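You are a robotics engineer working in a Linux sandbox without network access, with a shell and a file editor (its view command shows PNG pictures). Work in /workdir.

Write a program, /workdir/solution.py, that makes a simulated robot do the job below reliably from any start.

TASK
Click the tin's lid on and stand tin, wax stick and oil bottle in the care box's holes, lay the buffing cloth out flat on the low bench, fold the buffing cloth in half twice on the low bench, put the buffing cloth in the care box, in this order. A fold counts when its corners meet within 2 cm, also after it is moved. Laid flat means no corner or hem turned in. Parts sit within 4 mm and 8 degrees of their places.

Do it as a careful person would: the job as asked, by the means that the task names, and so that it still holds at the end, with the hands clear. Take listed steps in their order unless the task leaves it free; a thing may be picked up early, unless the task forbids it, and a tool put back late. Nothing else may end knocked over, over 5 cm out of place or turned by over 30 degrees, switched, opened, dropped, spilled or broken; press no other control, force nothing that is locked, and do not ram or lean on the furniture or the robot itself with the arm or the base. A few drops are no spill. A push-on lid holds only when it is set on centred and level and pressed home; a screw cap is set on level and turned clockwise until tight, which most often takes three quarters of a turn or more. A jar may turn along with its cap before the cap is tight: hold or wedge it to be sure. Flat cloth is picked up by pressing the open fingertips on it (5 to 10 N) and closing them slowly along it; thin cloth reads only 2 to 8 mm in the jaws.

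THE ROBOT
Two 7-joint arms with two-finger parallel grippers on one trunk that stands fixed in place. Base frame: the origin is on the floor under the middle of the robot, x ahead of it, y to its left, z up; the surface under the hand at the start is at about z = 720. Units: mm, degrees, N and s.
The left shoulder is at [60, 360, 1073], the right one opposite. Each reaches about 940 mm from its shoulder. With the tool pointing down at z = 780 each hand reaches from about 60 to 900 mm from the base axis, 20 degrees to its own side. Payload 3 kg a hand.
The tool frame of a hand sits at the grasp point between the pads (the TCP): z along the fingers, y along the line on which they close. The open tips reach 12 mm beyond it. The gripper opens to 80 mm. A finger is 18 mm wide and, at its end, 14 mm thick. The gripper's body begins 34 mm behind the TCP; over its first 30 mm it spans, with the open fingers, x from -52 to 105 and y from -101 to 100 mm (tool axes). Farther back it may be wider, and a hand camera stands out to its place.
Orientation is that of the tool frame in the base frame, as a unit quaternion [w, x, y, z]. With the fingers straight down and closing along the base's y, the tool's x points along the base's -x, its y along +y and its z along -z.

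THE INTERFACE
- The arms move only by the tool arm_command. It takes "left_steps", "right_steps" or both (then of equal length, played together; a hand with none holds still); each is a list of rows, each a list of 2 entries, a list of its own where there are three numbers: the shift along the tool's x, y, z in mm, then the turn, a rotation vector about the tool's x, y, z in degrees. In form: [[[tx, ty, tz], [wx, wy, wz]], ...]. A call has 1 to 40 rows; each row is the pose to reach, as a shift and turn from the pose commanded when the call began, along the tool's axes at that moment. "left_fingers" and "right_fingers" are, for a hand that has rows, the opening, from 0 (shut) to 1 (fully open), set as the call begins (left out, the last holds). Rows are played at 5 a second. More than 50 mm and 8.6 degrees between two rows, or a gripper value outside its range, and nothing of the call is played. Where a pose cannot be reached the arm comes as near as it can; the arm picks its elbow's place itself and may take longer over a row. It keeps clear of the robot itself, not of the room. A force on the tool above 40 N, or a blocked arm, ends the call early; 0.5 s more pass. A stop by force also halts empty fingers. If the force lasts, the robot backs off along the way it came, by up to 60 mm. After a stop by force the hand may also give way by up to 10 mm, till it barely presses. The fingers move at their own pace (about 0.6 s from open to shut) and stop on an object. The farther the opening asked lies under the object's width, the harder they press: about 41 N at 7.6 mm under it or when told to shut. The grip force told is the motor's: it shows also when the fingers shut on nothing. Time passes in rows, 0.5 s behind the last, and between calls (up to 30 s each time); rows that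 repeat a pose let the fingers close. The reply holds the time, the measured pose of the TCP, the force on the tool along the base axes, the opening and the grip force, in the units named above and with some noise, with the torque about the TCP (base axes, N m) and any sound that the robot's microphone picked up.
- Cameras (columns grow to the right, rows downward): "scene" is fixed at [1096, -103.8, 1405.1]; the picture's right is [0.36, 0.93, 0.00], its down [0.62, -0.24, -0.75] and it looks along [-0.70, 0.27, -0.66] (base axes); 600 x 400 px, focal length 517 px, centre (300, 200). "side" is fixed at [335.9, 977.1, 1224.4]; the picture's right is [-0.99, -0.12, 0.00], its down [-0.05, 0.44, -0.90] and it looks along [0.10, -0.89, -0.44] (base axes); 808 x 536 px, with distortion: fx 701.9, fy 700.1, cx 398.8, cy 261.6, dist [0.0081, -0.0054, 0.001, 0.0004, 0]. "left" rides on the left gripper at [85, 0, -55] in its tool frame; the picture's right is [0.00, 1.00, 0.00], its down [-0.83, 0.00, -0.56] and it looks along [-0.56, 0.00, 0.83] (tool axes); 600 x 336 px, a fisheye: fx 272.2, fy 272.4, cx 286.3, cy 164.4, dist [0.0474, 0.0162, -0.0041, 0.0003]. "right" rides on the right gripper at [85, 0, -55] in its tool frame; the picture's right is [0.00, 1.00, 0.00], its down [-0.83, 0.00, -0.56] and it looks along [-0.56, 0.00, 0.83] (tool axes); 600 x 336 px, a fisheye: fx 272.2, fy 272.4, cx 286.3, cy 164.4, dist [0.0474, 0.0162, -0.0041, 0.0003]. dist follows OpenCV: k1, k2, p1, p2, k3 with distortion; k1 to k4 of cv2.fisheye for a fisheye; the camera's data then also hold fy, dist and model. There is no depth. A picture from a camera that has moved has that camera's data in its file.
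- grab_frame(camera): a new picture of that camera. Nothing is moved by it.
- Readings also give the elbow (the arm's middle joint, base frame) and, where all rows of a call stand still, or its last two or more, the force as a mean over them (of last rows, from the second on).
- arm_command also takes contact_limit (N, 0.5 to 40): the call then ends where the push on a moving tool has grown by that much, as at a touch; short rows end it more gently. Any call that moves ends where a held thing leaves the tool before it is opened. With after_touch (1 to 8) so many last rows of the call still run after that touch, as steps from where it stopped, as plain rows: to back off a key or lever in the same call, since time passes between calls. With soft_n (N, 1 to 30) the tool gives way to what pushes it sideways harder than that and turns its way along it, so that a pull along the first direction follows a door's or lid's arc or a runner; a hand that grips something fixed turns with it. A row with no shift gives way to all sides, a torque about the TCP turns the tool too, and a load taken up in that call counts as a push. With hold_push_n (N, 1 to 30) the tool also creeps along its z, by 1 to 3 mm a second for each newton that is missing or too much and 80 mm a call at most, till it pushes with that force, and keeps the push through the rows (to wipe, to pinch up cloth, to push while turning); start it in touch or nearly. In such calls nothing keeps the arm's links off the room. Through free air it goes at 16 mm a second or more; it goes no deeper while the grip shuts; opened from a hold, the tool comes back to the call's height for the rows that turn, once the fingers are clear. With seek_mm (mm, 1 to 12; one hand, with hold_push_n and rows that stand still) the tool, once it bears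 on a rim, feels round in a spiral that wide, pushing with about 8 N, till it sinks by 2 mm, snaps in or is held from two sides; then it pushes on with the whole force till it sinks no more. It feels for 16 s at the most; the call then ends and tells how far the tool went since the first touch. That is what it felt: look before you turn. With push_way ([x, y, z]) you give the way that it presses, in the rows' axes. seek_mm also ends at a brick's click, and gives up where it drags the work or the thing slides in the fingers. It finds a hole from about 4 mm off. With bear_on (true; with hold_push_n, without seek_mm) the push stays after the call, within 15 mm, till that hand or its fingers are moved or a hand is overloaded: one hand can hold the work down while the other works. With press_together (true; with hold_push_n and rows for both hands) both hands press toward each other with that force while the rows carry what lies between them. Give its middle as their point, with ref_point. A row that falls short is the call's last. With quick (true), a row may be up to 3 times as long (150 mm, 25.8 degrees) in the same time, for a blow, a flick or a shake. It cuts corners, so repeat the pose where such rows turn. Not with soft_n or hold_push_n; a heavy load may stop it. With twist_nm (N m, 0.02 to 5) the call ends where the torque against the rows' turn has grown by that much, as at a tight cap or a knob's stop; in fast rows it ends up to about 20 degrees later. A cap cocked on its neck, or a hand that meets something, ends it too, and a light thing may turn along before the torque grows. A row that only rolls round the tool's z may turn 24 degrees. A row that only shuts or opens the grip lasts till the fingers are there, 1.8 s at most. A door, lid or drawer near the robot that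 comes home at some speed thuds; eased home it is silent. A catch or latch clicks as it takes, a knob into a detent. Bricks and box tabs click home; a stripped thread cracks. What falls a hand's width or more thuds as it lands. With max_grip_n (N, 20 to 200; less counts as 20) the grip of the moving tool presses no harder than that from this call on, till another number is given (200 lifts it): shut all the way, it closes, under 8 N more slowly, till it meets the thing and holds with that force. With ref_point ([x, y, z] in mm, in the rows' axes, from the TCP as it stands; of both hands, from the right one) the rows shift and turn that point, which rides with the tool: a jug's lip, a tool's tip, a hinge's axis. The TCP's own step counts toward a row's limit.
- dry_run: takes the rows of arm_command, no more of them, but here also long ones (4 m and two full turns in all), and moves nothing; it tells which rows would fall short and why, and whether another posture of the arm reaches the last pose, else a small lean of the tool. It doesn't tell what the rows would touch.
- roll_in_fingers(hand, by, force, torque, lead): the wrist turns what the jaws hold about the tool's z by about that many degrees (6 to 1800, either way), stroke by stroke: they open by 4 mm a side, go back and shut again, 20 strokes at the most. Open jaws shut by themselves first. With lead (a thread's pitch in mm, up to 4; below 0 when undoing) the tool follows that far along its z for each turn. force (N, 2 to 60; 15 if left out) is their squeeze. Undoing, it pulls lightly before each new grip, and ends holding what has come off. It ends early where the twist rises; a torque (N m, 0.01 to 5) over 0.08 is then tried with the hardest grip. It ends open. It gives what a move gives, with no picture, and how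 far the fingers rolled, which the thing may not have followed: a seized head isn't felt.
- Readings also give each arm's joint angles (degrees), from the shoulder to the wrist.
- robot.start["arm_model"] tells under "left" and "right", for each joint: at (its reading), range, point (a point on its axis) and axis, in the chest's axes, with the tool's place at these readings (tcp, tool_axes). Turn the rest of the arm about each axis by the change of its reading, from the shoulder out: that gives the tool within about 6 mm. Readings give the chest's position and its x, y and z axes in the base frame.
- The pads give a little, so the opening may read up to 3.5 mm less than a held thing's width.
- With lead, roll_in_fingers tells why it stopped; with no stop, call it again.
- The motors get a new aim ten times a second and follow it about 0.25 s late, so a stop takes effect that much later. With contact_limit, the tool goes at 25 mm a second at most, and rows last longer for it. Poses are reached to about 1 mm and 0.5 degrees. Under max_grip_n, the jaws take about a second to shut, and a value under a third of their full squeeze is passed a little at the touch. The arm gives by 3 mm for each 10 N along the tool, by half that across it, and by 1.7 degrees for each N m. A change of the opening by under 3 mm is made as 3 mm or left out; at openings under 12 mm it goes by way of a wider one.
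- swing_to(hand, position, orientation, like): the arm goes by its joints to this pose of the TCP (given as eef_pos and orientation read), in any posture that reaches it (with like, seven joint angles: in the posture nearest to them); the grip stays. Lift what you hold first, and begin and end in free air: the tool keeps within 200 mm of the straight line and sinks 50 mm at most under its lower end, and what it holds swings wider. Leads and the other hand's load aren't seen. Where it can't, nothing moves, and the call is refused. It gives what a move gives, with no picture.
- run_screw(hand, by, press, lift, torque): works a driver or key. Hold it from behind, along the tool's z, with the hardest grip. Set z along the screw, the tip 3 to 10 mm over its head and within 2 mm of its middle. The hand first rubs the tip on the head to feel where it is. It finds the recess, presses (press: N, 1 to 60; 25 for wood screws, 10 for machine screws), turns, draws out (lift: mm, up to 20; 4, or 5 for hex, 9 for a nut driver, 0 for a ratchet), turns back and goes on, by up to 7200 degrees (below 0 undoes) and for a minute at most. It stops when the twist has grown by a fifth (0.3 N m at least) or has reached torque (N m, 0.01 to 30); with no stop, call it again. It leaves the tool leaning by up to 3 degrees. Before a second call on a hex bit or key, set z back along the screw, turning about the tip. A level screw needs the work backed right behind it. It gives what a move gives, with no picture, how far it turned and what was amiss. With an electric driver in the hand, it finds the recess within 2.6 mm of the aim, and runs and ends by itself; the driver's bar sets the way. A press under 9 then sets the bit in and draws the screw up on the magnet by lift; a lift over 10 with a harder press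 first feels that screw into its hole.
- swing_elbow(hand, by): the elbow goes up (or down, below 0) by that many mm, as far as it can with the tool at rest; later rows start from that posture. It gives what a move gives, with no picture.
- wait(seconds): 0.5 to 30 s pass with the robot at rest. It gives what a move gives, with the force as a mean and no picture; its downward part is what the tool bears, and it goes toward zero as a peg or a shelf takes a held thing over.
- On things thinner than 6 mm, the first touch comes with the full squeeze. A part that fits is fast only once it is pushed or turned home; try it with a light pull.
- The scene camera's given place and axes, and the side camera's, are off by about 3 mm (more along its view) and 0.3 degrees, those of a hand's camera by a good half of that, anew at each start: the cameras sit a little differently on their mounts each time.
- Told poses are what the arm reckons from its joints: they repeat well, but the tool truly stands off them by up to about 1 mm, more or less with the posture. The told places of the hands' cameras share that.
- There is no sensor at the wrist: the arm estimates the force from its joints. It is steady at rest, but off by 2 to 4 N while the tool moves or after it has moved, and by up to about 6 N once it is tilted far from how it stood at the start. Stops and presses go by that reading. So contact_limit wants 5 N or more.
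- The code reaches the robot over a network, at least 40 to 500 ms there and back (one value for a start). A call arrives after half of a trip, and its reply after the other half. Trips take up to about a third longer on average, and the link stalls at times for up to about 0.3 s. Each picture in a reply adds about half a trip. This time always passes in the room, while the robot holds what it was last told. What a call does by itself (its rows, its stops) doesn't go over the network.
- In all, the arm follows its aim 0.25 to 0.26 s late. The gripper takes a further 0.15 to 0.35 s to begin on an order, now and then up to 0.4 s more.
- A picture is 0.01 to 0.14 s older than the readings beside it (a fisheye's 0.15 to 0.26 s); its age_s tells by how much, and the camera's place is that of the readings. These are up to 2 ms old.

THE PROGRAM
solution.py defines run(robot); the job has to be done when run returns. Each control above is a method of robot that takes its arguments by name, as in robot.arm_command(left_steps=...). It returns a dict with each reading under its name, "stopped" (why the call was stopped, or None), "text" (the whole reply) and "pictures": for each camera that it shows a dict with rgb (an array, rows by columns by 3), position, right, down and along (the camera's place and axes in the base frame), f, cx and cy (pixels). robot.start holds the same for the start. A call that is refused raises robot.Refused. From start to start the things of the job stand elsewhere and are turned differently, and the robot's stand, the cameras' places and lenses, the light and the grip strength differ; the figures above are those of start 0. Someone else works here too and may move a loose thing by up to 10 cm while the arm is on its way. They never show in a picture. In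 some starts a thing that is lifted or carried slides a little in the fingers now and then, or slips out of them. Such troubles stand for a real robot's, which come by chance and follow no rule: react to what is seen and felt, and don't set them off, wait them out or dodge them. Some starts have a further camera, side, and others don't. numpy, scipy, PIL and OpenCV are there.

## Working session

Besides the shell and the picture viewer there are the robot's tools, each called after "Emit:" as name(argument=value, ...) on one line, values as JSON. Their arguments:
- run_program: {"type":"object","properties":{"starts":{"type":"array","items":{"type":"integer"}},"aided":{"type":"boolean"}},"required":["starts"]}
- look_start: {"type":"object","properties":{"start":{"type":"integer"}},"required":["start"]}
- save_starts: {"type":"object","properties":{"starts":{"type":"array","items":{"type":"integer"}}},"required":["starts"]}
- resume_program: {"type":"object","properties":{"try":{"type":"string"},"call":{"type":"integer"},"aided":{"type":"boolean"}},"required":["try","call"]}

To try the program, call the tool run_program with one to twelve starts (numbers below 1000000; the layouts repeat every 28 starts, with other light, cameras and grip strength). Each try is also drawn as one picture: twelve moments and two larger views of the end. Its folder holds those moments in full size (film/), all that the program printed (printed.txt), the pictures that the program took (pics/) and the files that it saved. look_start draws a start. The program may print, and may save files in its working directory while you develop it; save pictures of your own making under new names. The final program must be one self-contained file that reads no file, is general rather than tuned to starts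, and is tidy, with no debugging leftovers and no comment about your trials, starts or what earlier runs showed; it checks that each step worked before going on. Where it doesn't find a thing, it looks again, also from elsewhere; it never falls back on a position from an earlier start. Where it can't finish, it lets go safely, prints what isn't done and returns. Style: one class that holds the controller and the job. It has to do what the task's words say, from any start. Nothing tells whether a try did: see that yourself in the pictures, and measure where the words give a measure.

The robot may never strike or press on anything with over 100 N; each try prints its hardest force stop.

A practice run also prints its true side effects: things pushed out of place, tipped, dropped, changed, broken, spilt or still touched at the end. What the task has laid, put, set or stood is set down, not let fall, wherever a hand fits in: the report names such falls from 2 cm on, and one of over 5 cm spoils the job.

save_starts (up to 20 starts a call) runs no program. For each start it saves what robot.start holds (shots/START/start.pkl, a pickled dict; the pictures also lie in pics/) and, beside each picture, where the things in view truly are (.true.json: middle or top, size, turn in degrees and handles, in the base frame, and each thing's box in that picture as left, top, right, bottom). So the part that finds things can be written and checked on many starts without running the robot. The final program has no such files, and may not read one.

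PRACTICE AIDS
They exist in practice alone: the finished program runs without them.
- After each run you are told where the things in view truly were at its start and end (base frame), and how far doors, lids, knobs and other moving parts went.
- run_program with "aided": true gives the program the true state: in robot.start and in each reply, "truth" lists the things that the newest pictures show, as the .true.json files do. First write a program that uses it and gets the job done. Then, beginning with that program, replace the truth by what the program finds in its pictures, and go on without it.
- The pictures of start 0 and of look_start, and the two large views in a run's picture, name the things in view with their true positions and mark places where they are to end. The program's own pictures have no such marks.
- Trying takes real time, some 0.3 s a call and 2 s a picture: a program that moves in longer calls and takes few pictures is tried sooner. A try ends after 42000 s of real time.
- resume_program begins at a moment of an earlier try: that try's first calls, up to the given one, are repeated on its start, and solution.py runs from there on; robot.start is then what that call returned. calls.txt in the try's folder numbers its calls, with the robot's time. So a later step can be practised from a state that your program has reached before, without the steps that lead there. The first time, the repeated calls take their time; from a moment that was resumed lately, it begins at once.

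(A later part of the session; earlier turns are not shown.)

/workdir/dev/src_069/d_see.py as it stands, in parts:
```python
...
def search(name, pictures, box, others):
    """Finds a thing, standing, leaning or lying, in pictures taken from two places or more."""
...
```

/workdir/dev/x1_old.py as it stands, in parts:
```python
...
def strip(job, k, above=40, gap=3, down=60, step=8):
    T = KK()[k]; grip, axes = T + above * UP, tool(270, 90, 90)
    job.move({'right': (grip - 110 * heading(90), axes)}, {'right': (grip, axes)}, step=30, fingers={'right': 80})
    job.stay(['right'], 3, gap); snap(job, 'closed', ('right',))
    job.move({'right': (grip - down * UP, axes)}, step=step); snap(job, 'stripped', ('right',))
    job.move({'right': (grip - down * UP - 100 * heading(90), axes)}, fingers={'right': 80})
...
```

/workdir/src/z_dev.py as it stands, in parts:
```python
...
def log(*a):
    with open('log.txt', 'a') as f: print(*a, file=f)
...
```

```bash
cd /workdir; sed -n 1,330p src/h_cloth.py
```

```text
    # ---------------------------------------------------------------- handling the cloth

    def free_edge(self):
        """The y from which on the cloth lies well clear of the board."""
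        return max(self.in_box(x, 270, 0)[1] for x in (-135, 135)) + 22

    def see_cloth(self):
        """The outline of the cloth, from high above it."""
        self.unwind('left')
        pictures = []
        for x, y in ((70, 410), (0, 50), (230, 200), (150, 650)):
            pictures.append(self.overlook(self.bench + (x, y, 0), 470))
            try:
                middle = cloth_outline(pictures, self.bench + (130, 350, 0), 600, 3).mean(0)
                break
            except RuntimeError:
                self.park('right')
        else:
            raise RuntimeError('the cloth was not found')
        if middle[1] < self.bench[1] + 330:
            self.park('right')
        middle[2] = terrain(self.box, middle) + 2
        pictures.append(self.overlook(middle - (0, 85, 0), 470))
        return cloth_outline(pictures, middle, 420, 1, middle[2])

    def holds_cloth(self, hand):
        return 0.7 < self.opening(hand) < 20

    @staticmethod
    def reaching(hand, point, side):
        """A hand at a point with its camera to one side, leaning no more than its reach asks.
        Low down it leans only so that both fingertips stay level."""
        toward = azimuth(point[:2] - SHOULDER[hand]) + (180 if extension(hand, (point, tool(side))) < 400 else 0)
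        level = toward + wrap(side - toward, 180)
        toward = level + wrap(toward - level) * np.clip((point[2] - 765) / 60, 0, 1)
        for lean in range(0, 25 if point[2] < 765 else 80, 2):
            pose = point, tool(side, lean, toward)
            if (228 if point[2] < RIM else 255) < extension(hand, pose) < 703:
                break
        return pose

    def line(self, right, span, along=90):
        """Both hands with the cloth between them, the left one so far from the right toward an azimuth."""
        return {'right': self.reaching('right', right, along + 180),
                'left': self.reaching('left', right + span * heading(along), along)}

    def lifted(self, hands, by):
        return {hand: raised(self.aim[hand], by) for hand in hands}

    def press_on(self, poses, width):
        """Sets the fingertips on the cloth, and presses lightly."""
        self.move({hand: raised(pose, 42) for hand, pose in poses.items()},
                  {hand: raised(pose, 2) for hand, pose in poses.items()}, step=30, fingers=dict.fromkeys(poses, width))
        self.stay(poses, 6, hold_push_n=8)

    def pinch(self, poses, width):
        """Presses the open fingertips on the cloth, shuts them and lifts them a little."""
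        self.press_on(poses, width)
        if self.stay(poses, 2, 0, hold_push_n=8):
            self.stay(poses, 2, 0, hold_push_n=8)
        self.move(self.lifted(poses, 18), step=9, fingers=dict.fromkeys(poses, 0))
        log('    pinched', width, [self.opening(hand) for hand in poses])  #D

    def let_go(self, hands, width, press=False):
        """Opens the fingers and lifts them off. If they press meanwhile, they spread the pleat that they held."""
        if press:
            self.stay(hands, 4, hold_push_n=6)
        try:
            self.stay(hands, 2, width)
        except RuntimeError:
            self.move(self.lifted(hands, 8))
            self.stay(hands, 2, width)
        self.move(self.lifted(hands, 70), step=20)

    def hem_pose(self, hand, hem, along, inset, z):
        """A hand's pose so far along a hem and inside it. The hem is given by the way into the cloth across it,
        the way along it, and one end or both: from that end, or from the middle."""
        inward, onward, ends = hem
        point = np.mean(ends, 0) + along * onward + inset * inward
        point[1] = max(point[1], self.free_edge() - 8)
        return self.reaching(hand, at(point, z), azimuth(-inward))

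    def look_at_hems(self, hems):
        """Hovers over the hems, and corrects their ends."""
        self.move({hand: raised(self.hem_pose(hand, hem, 25 * (len(hem[2]) == 1), INSET + 6, BENCH), 108)
                   for hand, hem in hems.items()}, rest=2, fingers=dict.fromkeys(hems, 60))
        self.raise_elbows()
        for hand, (inward, onward, ends) in hems.items():
            picture = self.picture(hand)
            for k, end in enumerate(ends):
                seen = corner(cloth_outline([picture], end, 75, 1), azimuth((2 * k - 1) * onward - inward))
                off = np.linalg.norm(seen.point - end)
                if off > 45:
                    raise RuntimeError('the cloth is no longer in its place')
                if seen.clean or off > 20:
                    ends[k] = seen.point

    def take_hems(self, hems, along=PLEAT / 2 + 8):
        """Pinches hems, closing along them."""
        for deeper in (0, 4, 8):
            self.look_at_hems(hems)
            self.pinch({hand: self.hem_pose(hand, hem, along, INSET + deeper, BENCH + 14)
                        for hand, hem in hems.items()}, PLEAT)
            hems = {hand: hem for hand, hem in hems.items() if not self.holds_cloth(hand)}
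            if not hems:
                return
            self.let_go(hems, PLEAT)
        raise RuntimeError('the cloth cannot be pinched')

    @staticmethod
    def side_hems(corners):
        across = unit(corners[1] - corners[0] + (corners[2] - corners[3] if len(corners) > 2 else 0))
        onward = np.cross(across, UP)
        return {'right': (across, onward, list(corners[::3])), 'left': (-across, onward, list(corners[1:3]))}

    def take_sides(self, corners, *how):
        """Both hands pinch the cloth's sides: next to the near corners, or in the middle if all four are given.
        Tells how far apart they hold it, and toward which azimuth."""
        self.take_hems(self.side_hems(corners), *how)
        tips = {hand: position + 6 * axes[:, 2] for hand, (position, axes) in self.aim.items()}
        return np.linalg.norm(tips['left'] - tips['right']), azimuth(tips['left'] - tips['right'])

    def lay(self, end, way, path, span, along=90, first=()):
        """Lets the hanging cloth down so that it trails flat behind the hands, which go toward an azimuth
        till the right one is at the given end."""
        legs = []
        for above, before in path:
            point = end + above * UP - before * heading(way)
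            inward = heading(way) * np.sign((SHOULDER['right'] - point[:2]) @ heading(way)[:2])
            reach = np.interp(point[2], (760, 850, 950), (835, 885, 912))
            back = next((d for d in range(0, 400, 3)
                         if np.linalg.norm((point + d * inward)[:2] - SHOULDER['right']) < reach), 0)
            legs.append(self.line(point + back * inward, span, along))
        self.raise_elbows(['left'])
        self.move(*first, legs[0], step=35, rest=2)
        if not all(self.holds_cloth(hand) for hand in SHOULDER):
            raise RuntimeError('the cloth has slipped out')
        self.raise_elbows()
        self.move(*legs[1:], step=25)

    def farthest(self, reach):
        """The right hand's greatest x along the free edge."""
        return SHOULDER['right'][0] + np.sqrt(max(reach ** 2 - (self.free_edge() + INSET - SHOULDER['right'][1]) ** 2, 0))

    def withdraw_right(self):
        position, axes = self.aim['right']
        apart = self.reaching('right', at(position - (0, 40, 0), max(position[2], 900)), azimuth(axes[:, 0]))
        away = at((430, min(self.bench[1] - 20, position[1])), 1020)
        left, turned = self.aim['left']
        aside = max(300 - np.linalg.norm((left - position)[:2]), 0) * unit(at(left - position, 0))
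        lifted = {'right': self.reaching('right', at(position, max(position[2], 890)), azimuth(axes[:, 0])),
                  'left': self.reaching('left', at(left + aside, max(left[2], 890)), azimuth(turned[:, 0]))}
        self.move(lifted, {'right': apart}, {'right': (away, tool(260))})
        self.unwind('right')

    def trail_cloth(self, hand):
        """Lays the cloth down trailing from one hand, so that its lowest corner comes to lie far out."""
        other = 'left' if hand == 'right' else 'right'
        position = self.aim[hand][0]
        self.move({hand: self.reaching(hand, at(position, max(position[2], 980)), azimuth(self.aim[hand][1][:, 0])),
                   other: self.aim[other]}, fingers={other: 80})
        self.raise_elbows()
        if hand == 'right':
            self.move({'left': (at(SHOULDER['left'] + (400, 330), 1150), tool(120))})
        else:
            self.withdraw_right()
        y = self.free_edge() + (40 if hand == 'right' else 170)
        near, far = self.near_end(400)[0], self.farthest(880) - 30
        self.move(*({hand: self.reaching(hand, at((x, y), z), 270 if hand == 'right' else 90)}
                    for x, z in ((far - 60, 1170), (far, 1080), (near + 60, 920), (near, BENCH + 40))), step=35)
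        self.let_go([hand], 60)

    def drop_cloth(self):
        """After a step with the cloth has failed: lays down what is held of it, and frees the hands.
        Tells whether it was laid down trailing."""
        trailed = False
        try:
            self.stay(SHOULDER, 2)
            hand = next((hand for hand in ('right', 'left') if self.holds_cloth(hand)), None)
            if hand and max(position[2] for position, _ in self.aim.values()) > RIM + 20:
                self.trail_cloth(hand)
                trailed = True
            elif min(position[2] for position, _ in self.aim.values()) < RIM + 20:
                self.let_go(list(SHOULDER), 24)
            self.withdraw_right()
        except RuntimeError as error:
            log('ERROR (drop)', error)  #D
            self.free_hands()
        return trailed

    def free_hands(self):
        """Lowers what is held, lets go and parks both arms, whatever has gone wrong."""
        for hand in SHOULDER:
            if self.holds_cloth(hand) and self.aim[hand][0][2] > RIM + 20:
                self.attempt(self.move, {hand: (at(self.aim[hand][0], RIM), self.aim[hand][1])}, contact_limit=8)
            self.attempt(self.stay, [hand], 2, 60)
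        for hand in ('right', 'left') * 2:
            self.attempt(self.park, hand)

    # ---------------------------------------------------------------- laying the cloth flat

    def hang_up(self, outline, handle):
        """The left hand takes the cloth by its edge, as near to a point as it can, and holds it up."""
        poses = []
        if outline[:, 1].min() < self.bench[1] + 200:
            self.park('right')
        for end in sorted(outline[::12], key=lambda point: np.linalg.norm((point - handle)[:2])):
            near = outline[np.linalg.norm(outline - end, axis=1) < 25]
            inward = np.cross(at(np.linalg.svd(near[:, :2] - near[:, :2].mean(0))[2][0], 0), UP)
            if cv2.pointPolygonTest(outline[:, :2].astype(np.float32), (end + 10 * inward)[:2].tolist(), False) < 0:
                inward = -inward
            point = at(end + 18 * inward, terrain(self.box, end + 18 * inward) + 15)
            x, y, _ = point - self.bench
            if x > -160 and y < 690 and 330 < np.linalg.norm(point[:2] - SHOULDER['left']) < 770:
                poses.append((point, tool(120 + wrap(azimuth(inward) - 120, 180))))
        pose = next(filter(None, (self.choose('left', None, poses[k:k + 4], 50, poses[k][0][2] - 15)
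                                  for k in range(0, len(poses), 4))), None)
        if pose is None:
            raise RuntimeError('the left hand cannot get at the cloth')
        log('    handle', handle[:2].round(), 'taken', pose[0][:2].round())  #D
        self.move({'left': (at(pose[0], 900), pose[1])})
        self.pinch({'left': pose}, PLEAT)
        if not self.holds_cloth('left'):
            raise RuntimeError('the cloth was missed')
        top = at((480, 350), 1400)
        self.move({'left': raised(self.aim['left'], 150)},
                  {'left': (top, tool(90)), 'right': self.facing(at(top, 1080), 370)}, rest=2, fingers={'right': 80})
        self.raise_elbows(['left'])

    @staticmethod
    def facing(point, distance):
        """The pose from which the right camera looks level at a point, toward the left."""
        axes = tool(275, 56, 95)
        return point - axes @ (distance * CAMERA_ALONG + CAMERA_AT), axes

    def catch_lowest_corner(self):
        """The right hand takes the lowest tip of the hanging cloth, which is a corner; tells how low it hung."""
        top, picture = self.aim['left'][0], self.picture('right')
        sight = lowest_sight(picture)
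        tip = picture['position'] + sight * np.linalg.norm((top - picture['position'])[:2]) / np.linalg.norm(sight[:2])
        lift = np.clip(985 - tip[2], -120, 60)
        tip = tip + lift * UP
        self.move({'left': raised(self.aim['left'], lift), 'right': self.facing(tip, 250)}, rest=2)
        for _ in range(3):
            pictures = [self.look('right', self.facing(tip + (x, 0, 0), 250)) for x in (0, -90, 90)]
            origins, sights = np.array([p['position'] for p in pictures]), np.array([lowest_sight(p) for p in pictures])
            tip, miss = meeting(origins, sights)
            tip[2] = (origins + sights * np.einsum('ij,ij->i', tip - origins, sights)[:, None])[:, 2].min()
            log('    tip', tip.round(), 'miss %.1f' % miss, dev_tip(tip))  #D
            if np.linalg.norm((tip - top)[:2]) > 160 or tip[2] < 900:
                break
            grip, axes = tip + 13 * UP + 3 * heading(90), tool(270, 90, 90)
            self.move({'right': (grip - 110 * heading(90), axes)}, {'right': (grip, axes)}, step=30)
            self.stay(['right'], 3, 0)
            if self.holds_cloth('right'):
                return np.linalg.norm(self.aim['left'][0] - grip)
            self.move({'right': (grip - 130 * heading(90), axes)}, fingers={'right': 80})
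        raise RuntimeError('the lowest corner of the cloth was not caught')

    def near_end(self, hang):
        """Where the right hand ends when it lays cloth toward the robot: as far out as its reach allows."""
        x = np.clip(self.farthest(912) - hang - 45, self.bench[0] - 135, 480)
        return np.array([x, self.free_edge() + INSET, BENCH + 17])

    def take_next_corner(self, length):
        """Lays the cloth down between both hands, so that a second corner points outward, and takes that."""
        span = length - 15
        along = 90 - np.degrees(np.arccos(min(375 / span, 1)))
        self.lay(self.near_end(330) + 25 * UP, 180, taut(300, 370), span, along)
        self.let_go(['left'], 80)
        held = at(self.aim['right'][0], BENCH + 2)
        middle = held + 200 * heading(along) + 200 * heading(along - 90)
        outline = cloth_outline([self.look('left', self.viewpoint(middle, 420, 90, 20))], middle, 300, 2)
        apex = corner(outline, along - 110)
        log('    apex', apex.point.round(), 'from held %.0f' % np.linalg.norm(held - apex.point), 'length %.0f' % length)  #D
        if not (190 if apex.clean else 220) < np.linalg.norm(held - apex.point) < 390:
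            raise RuntimeError('no neighbouring corner came out')
        hem = unit(held - apex.point)
        self.take_hems({'left': (hem, np.cross(hem, UP), [apex.point])})

    def lay_outward(self):
        """Stretches the held hem and lets the cloth down away from the robot, so that its free corners lie near.
        The far part is left folded back widely, because a wide flap falls open again and a narrow one does not."""
        y = self.free_edge() + INSET + 6
        span = np.clip(np.linalg.norm(self.aim['left'][0] - self.aim['right'][0]) - 15, 240, 285)
        self.move(self.lifted(SHOULDER, 50), self.line(at((460, y), 850), span), step=35)
        self.raise_elbows(['left'])
        self.move(self.line(at((460, y), BENCH + 362), span), step=35, rest=1)
        self.move({'left': (self.aim['left'][0] + (0, 340 - span, 0), self.aim['left'][1])}, step=5, contact_limit=5)
        span = self.aim['left'][0][1] - self.aim['right'][0][1] - 10
        log('    span %.0f' % span)  #D
        self.lay(np.array([np.clip(self.farthest(835), self.bench[0] + 110, 695), y, BENCH + 37]), 0, SWEEP, span)
        self.let_go(list(SHOULDER), 60)

    def lay_inward(self):
        """Lets the cloth down toward the robot, so that it lies flat but for the held hem."""
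        hang, span = CLOTH - PLEAT - 8, CLOTH - 2 * INSET + 2
        self.lay(self.near_end(hang), 180, taut(hang, hang + 45), span, first=[self.lifted(SHOULDER, 90)])
        self.let_go(list(SHOULDER), PLEAT, press=True)

    def smooth(self, corners):
        """Presses on the near corners and draws them out, which pulls the ridges out of the cloth."""
        hems = self.side_hems(corners[:2])
        self.look_at_hems(hems)
        poses = {hand: self.hem_pose(hand, hem, 14, 13, BENCH + 14) for hand, hem in hems.items()}
        point = poses['left'][0]
        if np.linalg.norm(point[:2] - SHOULDER['left']) < 490:
            poses['left'] = point + UP, tool(90, 10, azimuth(SHOULDER['left'] - point[:2]))
        self.stay(SHOULDER, 2, 0)
        self.press_on(poses, 0)
        room = min(self.aim[hand][0][0] for hand in SHOULDER) - self.bench[0] + 180
        pull = np.clip(CLOTH + 8 - sides(corners)[1::2].min(), 0, max(room, 10))
        out = (CLOTH - np.linalg.norm(hems['left'][2][0] - hems['right'][2][0])) / 2 + 4
        log('    smooth pull %.0f out %.0f' % (pull, out))  #D
        self.move({hand: (self.aim[hand][0] - pull * onward - out * inward, self.aim[hand][1])
                   for hand, (inward, onward, _) in hems.items()}, step=6, rest=1, hold_push_n=6)
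        self.move(self.lifted(SHOULDER, 15), step=15)
        self.let_go(list(SHOULDER), 30)

    def uncurl(self, tip):
        """Takes a corner that curls up by its faces, bends it back and lets it fall flat. Tells whether it was caught,
        which it is not if it curls under."""
        crease = at(tip.point - (max(tip.short, 10) + 3) * tip.out, BENCH)

        def pose(inside, high, pitch=0):
            return self.leading(crease - inside * tip.out + high * UP, tip.out, pitch, wrist_middle('left', crease))
        self.move(pose(0, 50), pose(0, 4), step=20, rest=1, fingers={'left': np.clip(2 * tip.short + 24, 44, 80)})
        self.stay(['left'], 3, 0)
        caught = self.holds_cloth('left')
```

```bash
cd /workdir; sed -n 330,629p src/h_cloth.py
```

```text
        caught = self.holds_cloth('left')
        log('    uncurl', self.opening('left'))  #D
        if caught:
            self.move(pose(20, 50), pose(110, 60, 30), pose(110, 60, 30), pose(35, 60), pose(14, 40), step=18, rest=1)
        self.let_go(['left'], 70 if caught else 30)
        return caught

    def tidy_corner(self, point, toward):
        """Looks at a corner from close above, and uncurls it if it ends short. Gives it, if its hems are straight."""
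        for again in (True, True, False):
            picture = self.overlook(point - 10 * heading(toward), 260, 45 if point[0] > 600 else 135 if point[0] < 400 and point[1] > 200 else 90)
            tip = hems_meeting(cloth_outline([picture], point, 150, 1), toward)
            log('    tidy', point[:2].round(), tip and 'short %.1f' % tip.short, tip and dev_corner(tip))  #D
            if not (again and tip and SHARP < tip.short < 30 and self.uncurl(tip)):
                return tip

    def begin_anew(self, outline, done, trailed):
        """Hangs the cloth up, finds two neighbouring corners and lays it out by them."""
        corners, stray = quad(outline)
        right, left = corner(outline, 225), corner(outline, 135)
        if area(outline) < 0.35 * CLOTH ** 2 and sides(corners).min() > 140 and stray < 22:
            handle = corners[2] + 110 * unit(corners[3] - corners[2])
        elif trailed:
            handle = corner(outline, 0).point - (100, 0, 0)
        elif done:
            near = 140 * unit(left.point - right.point)
            handle = left.point - near if left.clean else right.point + near
        else:
            handle = outline.mean(0)
        self.hang_up(outline, handle)
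        self.take_next_corner(self.catch_lowest_corner())
        self.lay_outward()

    def lay_again(self, outline, done):
        """Takes the cloth by its near corners, if they show, and lays it inward if they are the cloth's own, else outward.
        Either turns up corners that were curled under. Gives the way, or None."""
        ends = [corner(outline, 225), corner(outline, 135)]
        near = ends[1].point - ends[0].point
        outs = next((k for k, step in enumerate(done[::-1]) if step != 'out'), len(done))
        if not (area(outline) > CLOTH ** 2 / 2 and abs(azimuth(near) - 90) < 25 and 235 < np.linalg.norm(near) < 375):
            return None
        short = [0, 0]
        for k, end in enumerate(ends):
            if not end.clean:
                tip = np.linalg.norm(near) > 300 and self.tidy_corner(end.point, azimuth(near) + 135 - 90 * k)
                short[k] = tip.short if tip else np.inf
                ends[k] = tip if short[k] < 20 else end
        points = [end.point for end in ends]
        if outs and max(short) < (8 if outs == 1 else 20) and 334 < np.linalg.norm(points[1] - points[0]) < 366:
            self.take_sides(points)
            self.lay_inward()
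            return 'in'
        if outs < 3 and done.count('in') < 6:
            self.take_sides(points, 44 if 8 < max(short) < 20 else 28)
            self.lay_outward()
            return 'out'
        return None

    def flatten(self, trailed):
        """Lays the cloth flat, and gives its corners. Each round improves on the last, or begins anew."""
        done = []
        while self.reading['clock'] < PATIENCE:
            outline = self.see_cloth()
            corners, stray = quad(outline)
            shortest, last = sides(corners).min(), ''.join(done[-1:])
            log('  sheet area %.2f' % (area(outline) / CLOTH ** 2), sides(corners).round(), 'stray %.0f' % stray, done[-1:], dev_cloth())  #D
            if last == 'sharp' and shortest > 338 and stray < 9:
                return corners
            DEV.enough()  #D
            try:
                if last in ('', 'in') and 290 < shortest < 344 and stray < 30:
                    self.smooth(corners)
                    step = 'smooth'
                elif last in ('', 'in', 'smooth') and shortest > 315 and stray < 30:
                    tips = [self.tidy_corner(point, azimuth(point - corners.mean(0))) for point in corners]
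                    step = 'sharp' if all(tip and tip.short < SHARP + 1 + done.count('in') for tip in tips) else 'blunt'
                else:
                    step = self.lay_again(outline, done)
                if step is None:
                    before, done = done, []
                    self.begin_anew(outline, before, trailed)
                done.append(step or 'out')
                if step not in ('sharp', 'blunt'):
                    self.withdraw_right()
            except RuntimeError as error:
                log('ERROR', error)  #D
                trailed = self.drop_cloth()
                done = [] if trailed else done + done[-1:]
            else:
                trailed = False
        raise RuntimeError('the cloth does not come to lie flat')

    # ---------------------------------------------------------------- folding the cloth

    def tip_over(self, hands, way, far):
        """Opens the fingers on the standing crease, and sweeps it over toward an azimuth."""
        self.stay(hands, 2, 24)
        self.move(*({hand: (self.aim[hand][0] + onward * heading(way) + high * UP, self.aim[hand][1]) for hand in hands}
                    for onward, high in ((10, 10), (far, 12))), step=8)
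        self.move(self.lifted(hands, 60), step=20)

    def see_folded(self, middle, length, allowed=25):
        """The corners of the folded cloth, which has to be of the given length and half its own width."""
        picture = self.overlook(middle - (0, 30, 0), 240 + length / 2)
        corners, stray = quad(cloth_outline([picture], middle, 320, 1, middle[2]))
        log('  == folded', length, sides(corners).round(), 'stray %.0f' % stray, dev_cloth() if length > 200 else dev_rel())  #D
        if abs(sides(corners) - (CLOTH / 2, length) * 2).max() > 28 or stray > allowed:
            raise RuntimeError('the cloth is not folded evenly')
        return corners

    def see_quartered(self, middle, own, allowed=25):
        """The corners of the cloth folded in four; at one of them its own corners have to meet."""
        corners = self.see_folded(middle, CLOTH / 2, allowed)
        outline = cloth_outline([self.overlook(corners[own], 200)], corners[own], 70, 0.5, middle[2])
        spread = corner_spread(outline, azimuth(corners[own] - corners[own - 2]))
        log('  == spread %.1f' % spread)  #D
        if spread > DEV.spread:
            raise RuntimeError('the corners of the cloth do not meet')
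        return corners

    def fold_once(self, corners):
        """Lifts the flat cloth by its middle line, and lays it down doubled, lengthwise away from the robot."""
        span, along = CLOTH - 2 * INSET + 2, self.take_sides(corners, 0)[1]
        middle = (self.aim['left'][0] + self.aim['right'][0]) / 2
        first = [self.line(at(middle - span / 2 * heading(a), z), span, a)
                 for a, z in ((along, 830), (along, 935), (60, 935), (30, 935))]
        end = np.array([360, self.free_edge() + 26, BENCH + 21])
        self.lay(end, 270, taut(155, 200), span, 0, first)
        self.tip_over(SHOULDER, 270, 32)
        self.withdraw_right()
        return self.see_folded(at(end + (span / 2, 68, 0), BENCH + 3), CLOTH)

    @staticmethod
    def leading(tips, way, pitch, side=135):
        """The left hand with its fingertips at a point, closing along a way and leaning toward it;
        its camera points as nearly as that allows toward a side."""
        axes = tool(side + wrap(azimuth(way) + 90 - side, 180), pitch, azimuth(-way))
        return {'left': (tips - 12 * axes[:, 2], axes)}

    def ply_stays(self, edge, inward):
        """Whether cloth still lies where a lifted edge lay."""
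        picture = self.picture('left')
        behind = np.array([edge + 11 * inward + aside * np.cross(inward, UP) for aside in range(-30, 31, 3)])
        seen = sample(evidence(picture, 'cloth'), project(picture, behind[None])).mean()
        log('  == left behind %.2f' % seen, dev_rel())  #D
        return seen >= 0

    def see_edge(self, hand, end, along, inward, far):
        """Where an edge of the folded cloth lies, so far along from its end, of which a guess is given."""
        outline = cloth_outline([self.picture(hand)], end + far / 1.5 * along, 60 + far / 1.5, 1, end[2])
        end, expected = corner(outline, azimuth(-inward - along)).point, end
        onward, inside = ((outline - end) @ np.array([along, inward]).T).T
        edge = inside[(abs(onward - far) < 12) & (inside < 25)]
        if np.linalg.norm(end - expected) > 45 or len(edge) == 0:
            raise RuntimeError('the cloth is no longer in its place')
        log('    end', end.round(), 'edge', (end + far * along + edge.min() * inward).round(), dev_abs())  #D
        return end + far * along + edge.min() * inward

    def take_end(self, end, inward):
        """The left hand takes the halved cloth by the middle of its near end, whose left corner is given.
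        One finger stands on the cloth, and the other sweeps both plies up from beside it. If a ply stays behind,
        the other is laid back and it tries again. Gives the place."""
        along = np.cross(inward, UP)
        for width, beside, roll in DEV.pinches:
            self.move(self.leading(at(end + 65 * along + 8 * inward, BENCH + 135), inward, 0), rest=2, fingers={'left': 70})
            self.raise_elbows(['left'])
            edge = self.see_edge('left', end, along, inward, HOLD)
            point = edge + (width / 2 - beside) * inward + UP
            self.pinch(self.leading(point, inward, -roll), width)
            self.picture('left'); log('  == grip', width, self.opening('left'), dev_rel())  #D
            if self.opening('left') > TWO_PLIES:
                lifted = self.leading(point + 20 * inward + 32 * UP, inward, 0)
                self.move(lifted, self.leading(point + 65 * inward + 65 * UP, inward, 28), step=20, rest=2)
                if self.holds_cloth('left') and not self.ply_stays(edge, inward):
                    return point
                self.move(lifted, step=15)
            self.move(self.leading(point + 4 * UP, inward, 0), step=15)
            self.let_go(['left'], 64)
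        raise RuntimeError('the cloth cannot be taken by both its plies')

    def fold_again(self, corners):
        """Carries the near end of the halved cloth over, and lays it on the far one."""
        way = unit(corners[2] - corners[1] + corners[3] - corners[0])
        far = corner(cloth_outline([self.overlook(corners[2], 200)], corners[2], 90, 0.5), azimuth(way) + 45).point
        log('    far', far.round(), corners[2].round(), dev_abs())  #D
        start = self.take_end(corners[1], way)
        end = at(far - DEV.short * way + (HOLD - 3) * np.cross(way, UP), BENCH + 14)
        self.move(self.leading(start + 160 * way + 155 * UP, way, 6),
                  *(self.leading(end + above * UP - before * way, way, 0) for above, before in OVER), step=20, rest=1)
        if not self.holds_cloth('left'):
            raise RuntimeError('the cloth has slipped out')
        self.picture('left'); log('  == over', dev_rel())  #D
        self.let_go(['left'], 36)
        return self.see_quartered(at(end - 78 * way, BENCH + 5), 2)

    # ---------------------------------------------------------------- putting the cloth in

    @staticmethod
    def abreast(middle, span, way, roll, splay):
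        """Both hands with their fingertips at the ends of a span across a way, closing along it and leaning toward it
        by the roll. For more reach, the right one leans toward the left one by the splay."""
        across, poses = np.cross(UP, way), {}
        for hand, side, lean in (('left', across, 0), ('right', -across, splay)):
            axes = turn(-across, roll) @ tool(azimuth(side), -lean)
            poses[hand] = middle + span / 2 * side - 12 * axes[:, 2], axes
        return poses

    def splay_for(self, middle, way):
        """How far the right hand has to lean to reach the spine with the given middle; None if that is too far."""
        return next((splay for splay in range(0, 19, 2)
                     if extension('right', self.abreast(middle + 40 * way, SPAN, way, 4, splay)['right']) < 704), None)

    def take_spine(self, poses, way, width):
        """Sweeps the spine of the cloth up against the fingers that stand on it, which keep their place.
        Tells whether all plies are held; else spreads them again."""
        self.press_on(poses, width)
        self.move({hand: (self.aim[hand][0] + (width / 2 - 3) * way, self.aim[hand][1]) for hand in poses},
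                  step=12, rest=1, fingers=dict.fromkeys(poses, 0), hold_push_n=8)
        self.move(self.lifted(poses, 9), rest=2, fingers=dict.fromkeys(poses, 0))
        for hand in poses: self.picture(hand)  #D
        log('  == spine', width, [self.opening(hand) for hand in poses], dev_rel())  #D
        if min(map(self.opening, poses)) > FOUR_PLIES:
            return True
        self.move({hand: raised(pose, 2) for hand, pose in poses.items()}, step=10)
        self.let_go(list(poses), width, press=True)
        return False

    def draw_near(self, corners):
        """Drags the folded cloth toward the robot by its spine, till the right hand reaches that too. Gives its corners."""
        middle, way = corners[:2].mean(0), np.cross(unit(corners[1] - corners[0]), UP)
        far = next((d for d in range(30, 200, 10) if self.splay_for(middle - (d - 30) * way, way) is not None), None)
        far = getattr(DEV, 'far', far)  #D
        if far is None:
            raise RuntimeError('the cloth lies out of reach')
        grip = self.leading(middle + 19 * way + 5 * UP, way, -4)
        self.swing('left', raised(grip['left'], 180))
        if self.take_spine(grip, way, 48):
            self.move(self.leading(middle + (40 - far) * way + 6 * UP, way, 0), step=20)
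            self.tip_over(['left'], azimuth(-way), 32)
        return self.see_quartered(corners.mean(0) - far * way, 2)

    def lift_packet(self, corners):
        """Both hands take the folded cloth by the ends of its spine, and lift it. Gives their span and the splay."""
        across = unit(corners[1] - corners[0])
        middle, way = corners[:2].mean(0), np.cross(across, UP)
        splay = self.splay_for(middle, way)
        if splay is None:
            raise RuntimeError('the cloth lies out of reach')
        above = self.abreast(middle + 15 * way + 90 * UP, SPAN, way, 0, splay)
        self.swing('left', raised(self.abreast(middle, SPAN + 200, way, 0, 0)['left'], 200))
        self.swing('right', raised(self.abreast(middle, SPAN + 100, way, 0, splay)['right'], 160))
        for width in (DEV.spine, 56):
            self.move(above, rest=2, fingers=dict.fromkeys(SHOULDER, 70))
            right = self.see_edge('right', corners[0], across, way, 15)
            left = self.see_edge('left', corners[1], -across, way, 21)
            span, way = np.linalg.norm(left - right), np.cross(unit(left - right), UP)
            middle = (left + right) / 2 + (width / 2 - 5) * way + 5 * UP
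            if self.take_spine(self.abreast(middle, span, way, 4, splay), way, width):
                self.move(*(self.abreast(middle + onward * way + high * UP, span, way, roll, splay)
                            for onward, high, roll in ((25, 35, 5), (50, 110, 15), (60, 200, 25))), step=25)
                return span, splay
        raise RuntimeError('the cloth cannot be taken by all its plies')

    def put_in_box(self, corners):
        """Carries the folded cloth by its spine, and draws it in over the far wall of the box, which keeps its plies flat."""
        if self.splay_for(corners[:2].mean(0), np.cross(unit(corners[1] - corners[0]), UP)) is None or hasattr(DEV, 'far'):
            corners = self.draw_near(corners)
        span, splay = self.lift_packet(corners)
        way = self.box.axes[:, 0]
        legs = [self.abreast(self.in_box(x, -42, z), span, way, roll, splay) for x, z, roll in DRAW]
        beside = self.aim['left'][0] + self.aim['right'][0]
        self.move(self.abreast(at(beside / 2, 1010), span, way, 25, splay), legs[0], step=35, rest=2)
        self.raise_elbows()
        self.picture('left'); log('  == hanging', [self.opening(hand) for hand in SHOULDER], dev_rel())  #D
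        if not all(self.holds_cloth(hand) for hand in SHOULDER):
            raise RuntimeError('the cloth has slipped out')
        self.move(*legs[1:], step=20, rest=1)
        self.picture('left'); log('  == down', dev_rel())  #D
        self.tip_over(SHOULDER, azimuth(-way), 20)
        self.move(self.lifted(SHOULDER, 110))
        self.swing('right', (at(SHOULDER['right'] + (300, -330), 1100), tool(180)))
        return self.see_quartered(self.in_box(0, -39, FLOOR + 5), 2, 40)

    def pack_cloth(self):
        """Lays the cloth flat, folds it twice and puts it in; begins anew if one of these did not come out right."""
        trailed = False
        DEV.cloth = 1  #D
        while True:
            try:
                corners = self.flatten(trailed)
                log('  == flat'); DEV.vary()  #D
                corners = self.fold_again(self.fold_once(corners))
                self.find_box()
                return self.put_in_box(corners)
            except RuntimeError as error:
                log('ERROR', error)  #D
                DEV.enough()  #D
                trailed = self.drop_cloth()
                if self.reading['clock'] > PATIENCE:
                    raise
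```

```bash
cd /workdir; cat > dev/errs.py <<'E'
import sys,re
pat=sys.argv[1]
for d in sys.argv[2:]:
    L=open(d+'/log.txt').read().split('\n'); last=None; stage=''
    n=0
    for i,l in enumerate(L):
        if '==' in l or 'sheet area' in l or 'handle' in l or 'apex' in l or 'span' in l or 'tidy' in l or 'smooth' in l: stage=l.strip()[:22]
        if l.startswith('ERROR') and re.search(pat,l):
            prev=[x for x in L[max(0,i-3):i] if x.startswith('  #')]
            key=(l[:30],stage)
            if key==last: continue
            last=key; n+=1
            if n>5: break
            p=[x for x in prev if 'reach' in x or 'stopped' in x] or prev
            print(d[-3:], stage,'|', l[6:28],'|', re.sub(r'rt=\d+ ','',p[-1].strip())[:190] if p else '')
E
python dev/errs.py 'fell short' runs/072_*
```

```text
225 == left behind 1.00 TR | an arm fell short | #385 l t=633.2 n=6  at [347. 311. 817.] err [ 7.9 15.6 78.6] 1.8 F [ 2. -2.  2.] op 35.9 J [72, -4, -74, 174, -39, 7, -53]  {'left hand out of reach, approached as far as the arm can': 'row 
225 == folded 350.0 [171.  | an arm fell short | #843 l t=1478.7 n=6  at [358. 316. 818.] err [ 0.2  9.4 79.5] 2.3 F [0. 0. 1.] op 31.7 J [60, -2, -59, 174, -23, 5, -65]  {'left hand out of reach, approached as far as the arm can': 'row 3 
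227 == folded 350.0 [172.  | an arm fell short | #577 l t=835.5 n=6  at [358. 366. 817.] err [-0.4  9.9 79.3] 2.3 F [ 0. -0.  1.] op 31.5 J [61, -3, -71, 174, -28, 5, -73]  {'left hand out of reach, approached as far as the arm can': 'row 
227 == folded 350.0 [175.  | an arm fell short | #748 l t=1149.9 n=6  at [359. 369. 817.] err [-2.3  9.8 79.3] 1.7 F [ 1. -1. -0.] op 39.9 J [57, -3, -66, 174, -25, 6, -75]  {'left hand out of reach, approached as far as the arm can': 'row
228 apex [506. 358. 722.]  | an arm fell short | #190 l t=299.7 n=6  at [ 494.  170. 1099.] err [ 4.4 18.3  0.1] 0.2 F [ 2. -1. -2.] op 80.1 J [5, -3, 29, 118, -26, 86, -49]  {'left hand out of reach, approached as far as the arm can': 'ro
228 apex [510. 354. 722.]  | an arm fell short | #231 l t=379.6 n=6  at [ 490.  160. 1098.] err [ 3.5 18.5 -0.5] 0.4 F [ 1. -0.  0.] op 80.1 J [92, -4, -54, 117, -29, 88, -45]  {'left hand out of reach, approached as far as the arm can': '
228 == left behind 0.99 TR | an arm fell short | #596 l t=1061.2 n=6  at [352. 310. 817.] err [ 3.6 14.  78.7] 1.8 F [ 0. -1.  2.] op 36.3 J [68, -3, -67, 174, -29, 6, -60]  {'left hand out of reach, approached as far as the arm can': 'row
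230 apex [484. 235. 722.]  | an arm fell short | #715 l t=1369.7 n=6  at [ 500.  113. 1099.] err [ 3.9  7.8 -0.3] 0.4 F [ 1.  1. -1.] op 79.9 J [-20, 9, 63, 109, -32, 93, -40]  {'left hand out of reach, approached as far as the arm can': '
232 == folded 350.0 [171.  | an arm fell short | #238 l t=502.8 n=6  at [357. 359. 816.] err [-4.3  9.8 77.7] 1.8 F [-2.  1. -4.] op 40.0 J [66, -3, -74, 174, -28, 6, -69]  {'left hand out of reach, approached as far as the arm can': 'row 
232 tidy [272. 274.] short | an arm fell short | #596 l t=1331.7 n=4  at [282. 288. 795.] err [ -1.    0.5 -46.6] 0.3 F [ 1.  2. -1.] op 70.2 J [-54, -27, 102, 174, 90, 27, -96]  {'left hand out of reach, approached as far as the arm can':
232 tidy [272. 274.] short | (drop) an arm fell sho | #599 r t=1336.0 n=4  at [ 430.  -50. 1038.] err [  0.4   0.5 -52.2] 0.1 F [ 1.  1. -2.] op 24.0 J [38, -9, 2, 134, 0, 55, -40]  {'left hand out of reach, approached as far as the arm can': '
232 tidy [272. 274.] short | (attempt) rise an arm  | #603 l t=1343.1 n=6  at [283. 287. 796.] err [-157.2   50.7 -153.7] 0.0 F [ 1.  1. -0.] op 60.0 J [-52, -30, 101, 174, 91, 29, -95]  {'left hand out of reach, approached as far as the arm ca
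232 tidy [272. 274.] short | (attempt) move an arm  | #604 l t=1344.2 n=3  at [284. 286. 797.] err [  0.6  -0.8 -92.8] 0.1 F [ 0.  1. -0.] op 60.0 J [-52, -31, 101, 174, 90, 30, -95]  {'left hand out of reach, approached as far as the arm can':
234 apex [499. 201. 722.]  | an arm fell short | #288 l t=483.7 n=6  at [ 523.   70. 1098.] err [-0.7 25.1 -0.5] 0.3 F [-0.  1. -0.] op 80.0 J [6, 15, 40, 98, -32, 97, -39]  {'left hand out of reach, approached as far as the arm can': 'row
234 == hanging [5.1, 6.7]  | an arm fell short | #495 r t=866.5 n=23  at [ 583. -290.  892.] err [ 1.854e+02 -1.000e-01  1.294e+02] 25.0 F [ 1. -1. -1.] op 6.7 J [34, 12, -24, 147, 6, -2, -84]  {'left hand out of reach, approached as far a
235 apex [517. 337. 722.]  | an arm fell short | #698 l t=1440.0 n=5  at [ 510.  116. 1099.] err [-0.5  8.1  0.4] 0.4 F [ 0. -3. -0.] op 80.0 J [-11, 8, 52, 108, -31, 92, -42]  {'left hand out of reach, approached as far as the arm can': '
235 apex [574. 337. 722.]  | (drop) an arm fell sho | #732 l t=1506.7 n=5  at [543. 340. 827.] err [ 0.7  0.6 -0.9] 0.3 F [-3. -2. -1.] op 80.0 J [-9, 16, 10, 140, -7, 23, -126]  {'right hand out of reach, approached as far as the arm can': 'ro
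235 apex [574. 337. 722.]  | (attempt) rise an arm  | #736 r t=1516.9 n=5  at [423. 177. 880.] err [  0.7  -0.3 -70. ] 0.5 F [-1.  0. -2.] op 59.8 J [88, 37, -36, 104, 28, 48, -51]  {'right hand out of reach, approached as far as the arm can': 
238 == folded 350.0 [171.  | an arm fell short | #319 l t=528.0 n=6  at [356. 321. 817.] err [ 0.7  9.7 79.2] 2.2 F [0. 1. 1.] op 31.8 J [68, -3, -69, 174, -28, 5, -64]  {'left hand out of reach, approached as far as the arm can': 'row 3 (
238 apex [546. 368. 722.]  | an arm fell short | #362 l t=612.5 n=6  at [ 489.  173. 1098.] err [ 6.4 22.3 -0.5] 0.1 F [ 1. -0.  0.] op 79.5 J [-3, -5, 36, 120, -25, 85, -50]  {'left hand out of reach, approached as far as the arm can': 'r
238 == folded 350.0 [172.  | an arm fell short | #769 l t=1383.1 n=6  at [360. 316. 816.] err [ 0.2  9.1 77.7] 2.2 F [1. 0. 0.] op 31.8 J [55, -1, -51, 174, -15, 4, -72]  {'left hand out of reach, approached as far as the arm can': 'row 3 
238 apex [414. 270. 722.]  | an arm fell short | #863 l t=1571.2 n=6  at [ 463.  152. 1099.] err [3.4 8.3 0.1] 0.2 F [ 2. -0.  1.] op 79.9 J [47, -5, -8, 120, -26, 88, -44]  {'left hand out of reach, approached as far as the arm can': 'row
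239 == boxed | an arm fell short | #282 l t=601.2 n=3  at [ 529. -159.  866.] err [ -0.2  -0.6 -83.5] 0.3 F [-2.  0. -1.] op 80.0 J [37, 52, 22, 70, -29, 78, -26]  {'left hand out of reach, approached as far as the arm can': 
241 == hanging [4.7, 4.6]  | an arm fell short | #249 r t=429.4 n=23  at [ 633. -286.  928.] err [185.8  -0.4 164.9] 25.1 F [-2.  5. -0.] op 4.6 J [38, 13, -28, 137, 13, 6, -91]  {'left hand out of reach, approached as far as the arm can':
241 apex [554. 251. 722.]  | an arm fell short | #355 l t=654.9 n=6  at [ 532.   67. 1099.] err [ 4.1 11.  -0.2] 0.1 F [ 0. -0. -1.] op 79.8 J [-2, 20, 50, 96, -37, 99, -37]  {'left hand out of reach, approached as far as the arm can': 'ro
241 == hanging [5.0, 6.9]  | an arm fell short | #592 r t=1079.8 n=23  at [ 634. -288.  930.] err [186.5  -0.3 166.6] 24.8 F [-0.  2.  1.] op 6.9 J [37, 13, -28, 137, 10, 7, -88]  {'left hand out of reach, approached as far as the arm can'
244 == folded 350.0 [169.  | an arm fell short | #437 l t=732.7 n=6  at [355. 362. 817.] err [-1.8 10.  78.7] 1.7 F [-2.  1.  1.] op 39.6 J [65, -4, -76, 174, -32, 6, -69]  {'left hand out of reach, approached as far as the arm can': 'row 
244 == folded 350.0 [175.  | an arm fell short | #599 l t=1037.1 n=6  at [355. 370. 817.] err [-1.2 10.9 79. ] 2.3 F [-2.  0.  1.] op 32.0 J [63, -4, -76, 174, -35, 6, -69]  {'left hand out of reach, approached as far as the arm can': 'row
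244 handle [521. 360.] tak | an arm fell short | #623 r t=1076.7 n=12  at [ 466.  489. 1062.] err [-1.7 -9.2  1.1] 0.3 F [ 2. -3.  1.] op 79.9 J [60, 77, 14, 22, 94, 26, -109]  {'right hand out of reach, approached as far as the arm can': 
244 handle [521. 360.] tak | (drop) an arm fell sho | #626 l t=1083.4 n=49  at [ 496.  212. 1280.] err [-1.1 21.4 -0.1] 0.4 F [-1.  3. -1.] op 3.0 J [23, -16, -3, 106, -1, 91, -71]  {'right hand out of reach, approached as far as the arm can': 
244 handle [521. 360.] tak | (attempt) move an arm  | #627 l t=1091.4 n=12 contac at [ 495.  213. 1096.] err [-3.000e-01  6.000e-01  3.194e+02] 0.0 F [-1.  0.  0.] op 3.0 J [22, -16, -3, 132, -1, 64, -71]  {'left hand out of reach, approached a
247 == folded 350.0 [174.  | an arm fell short | #297 l t=497.3 n=6  at [356. 320. 816.] err [-1.8 10.7 77.8] 2.4 F [1. 0. 2.] op 31.6 J [71, -2, -71, 174, -25, 5, -65]  {'left hand out of reach, approached as far as the arm can': 'row 3 (
```

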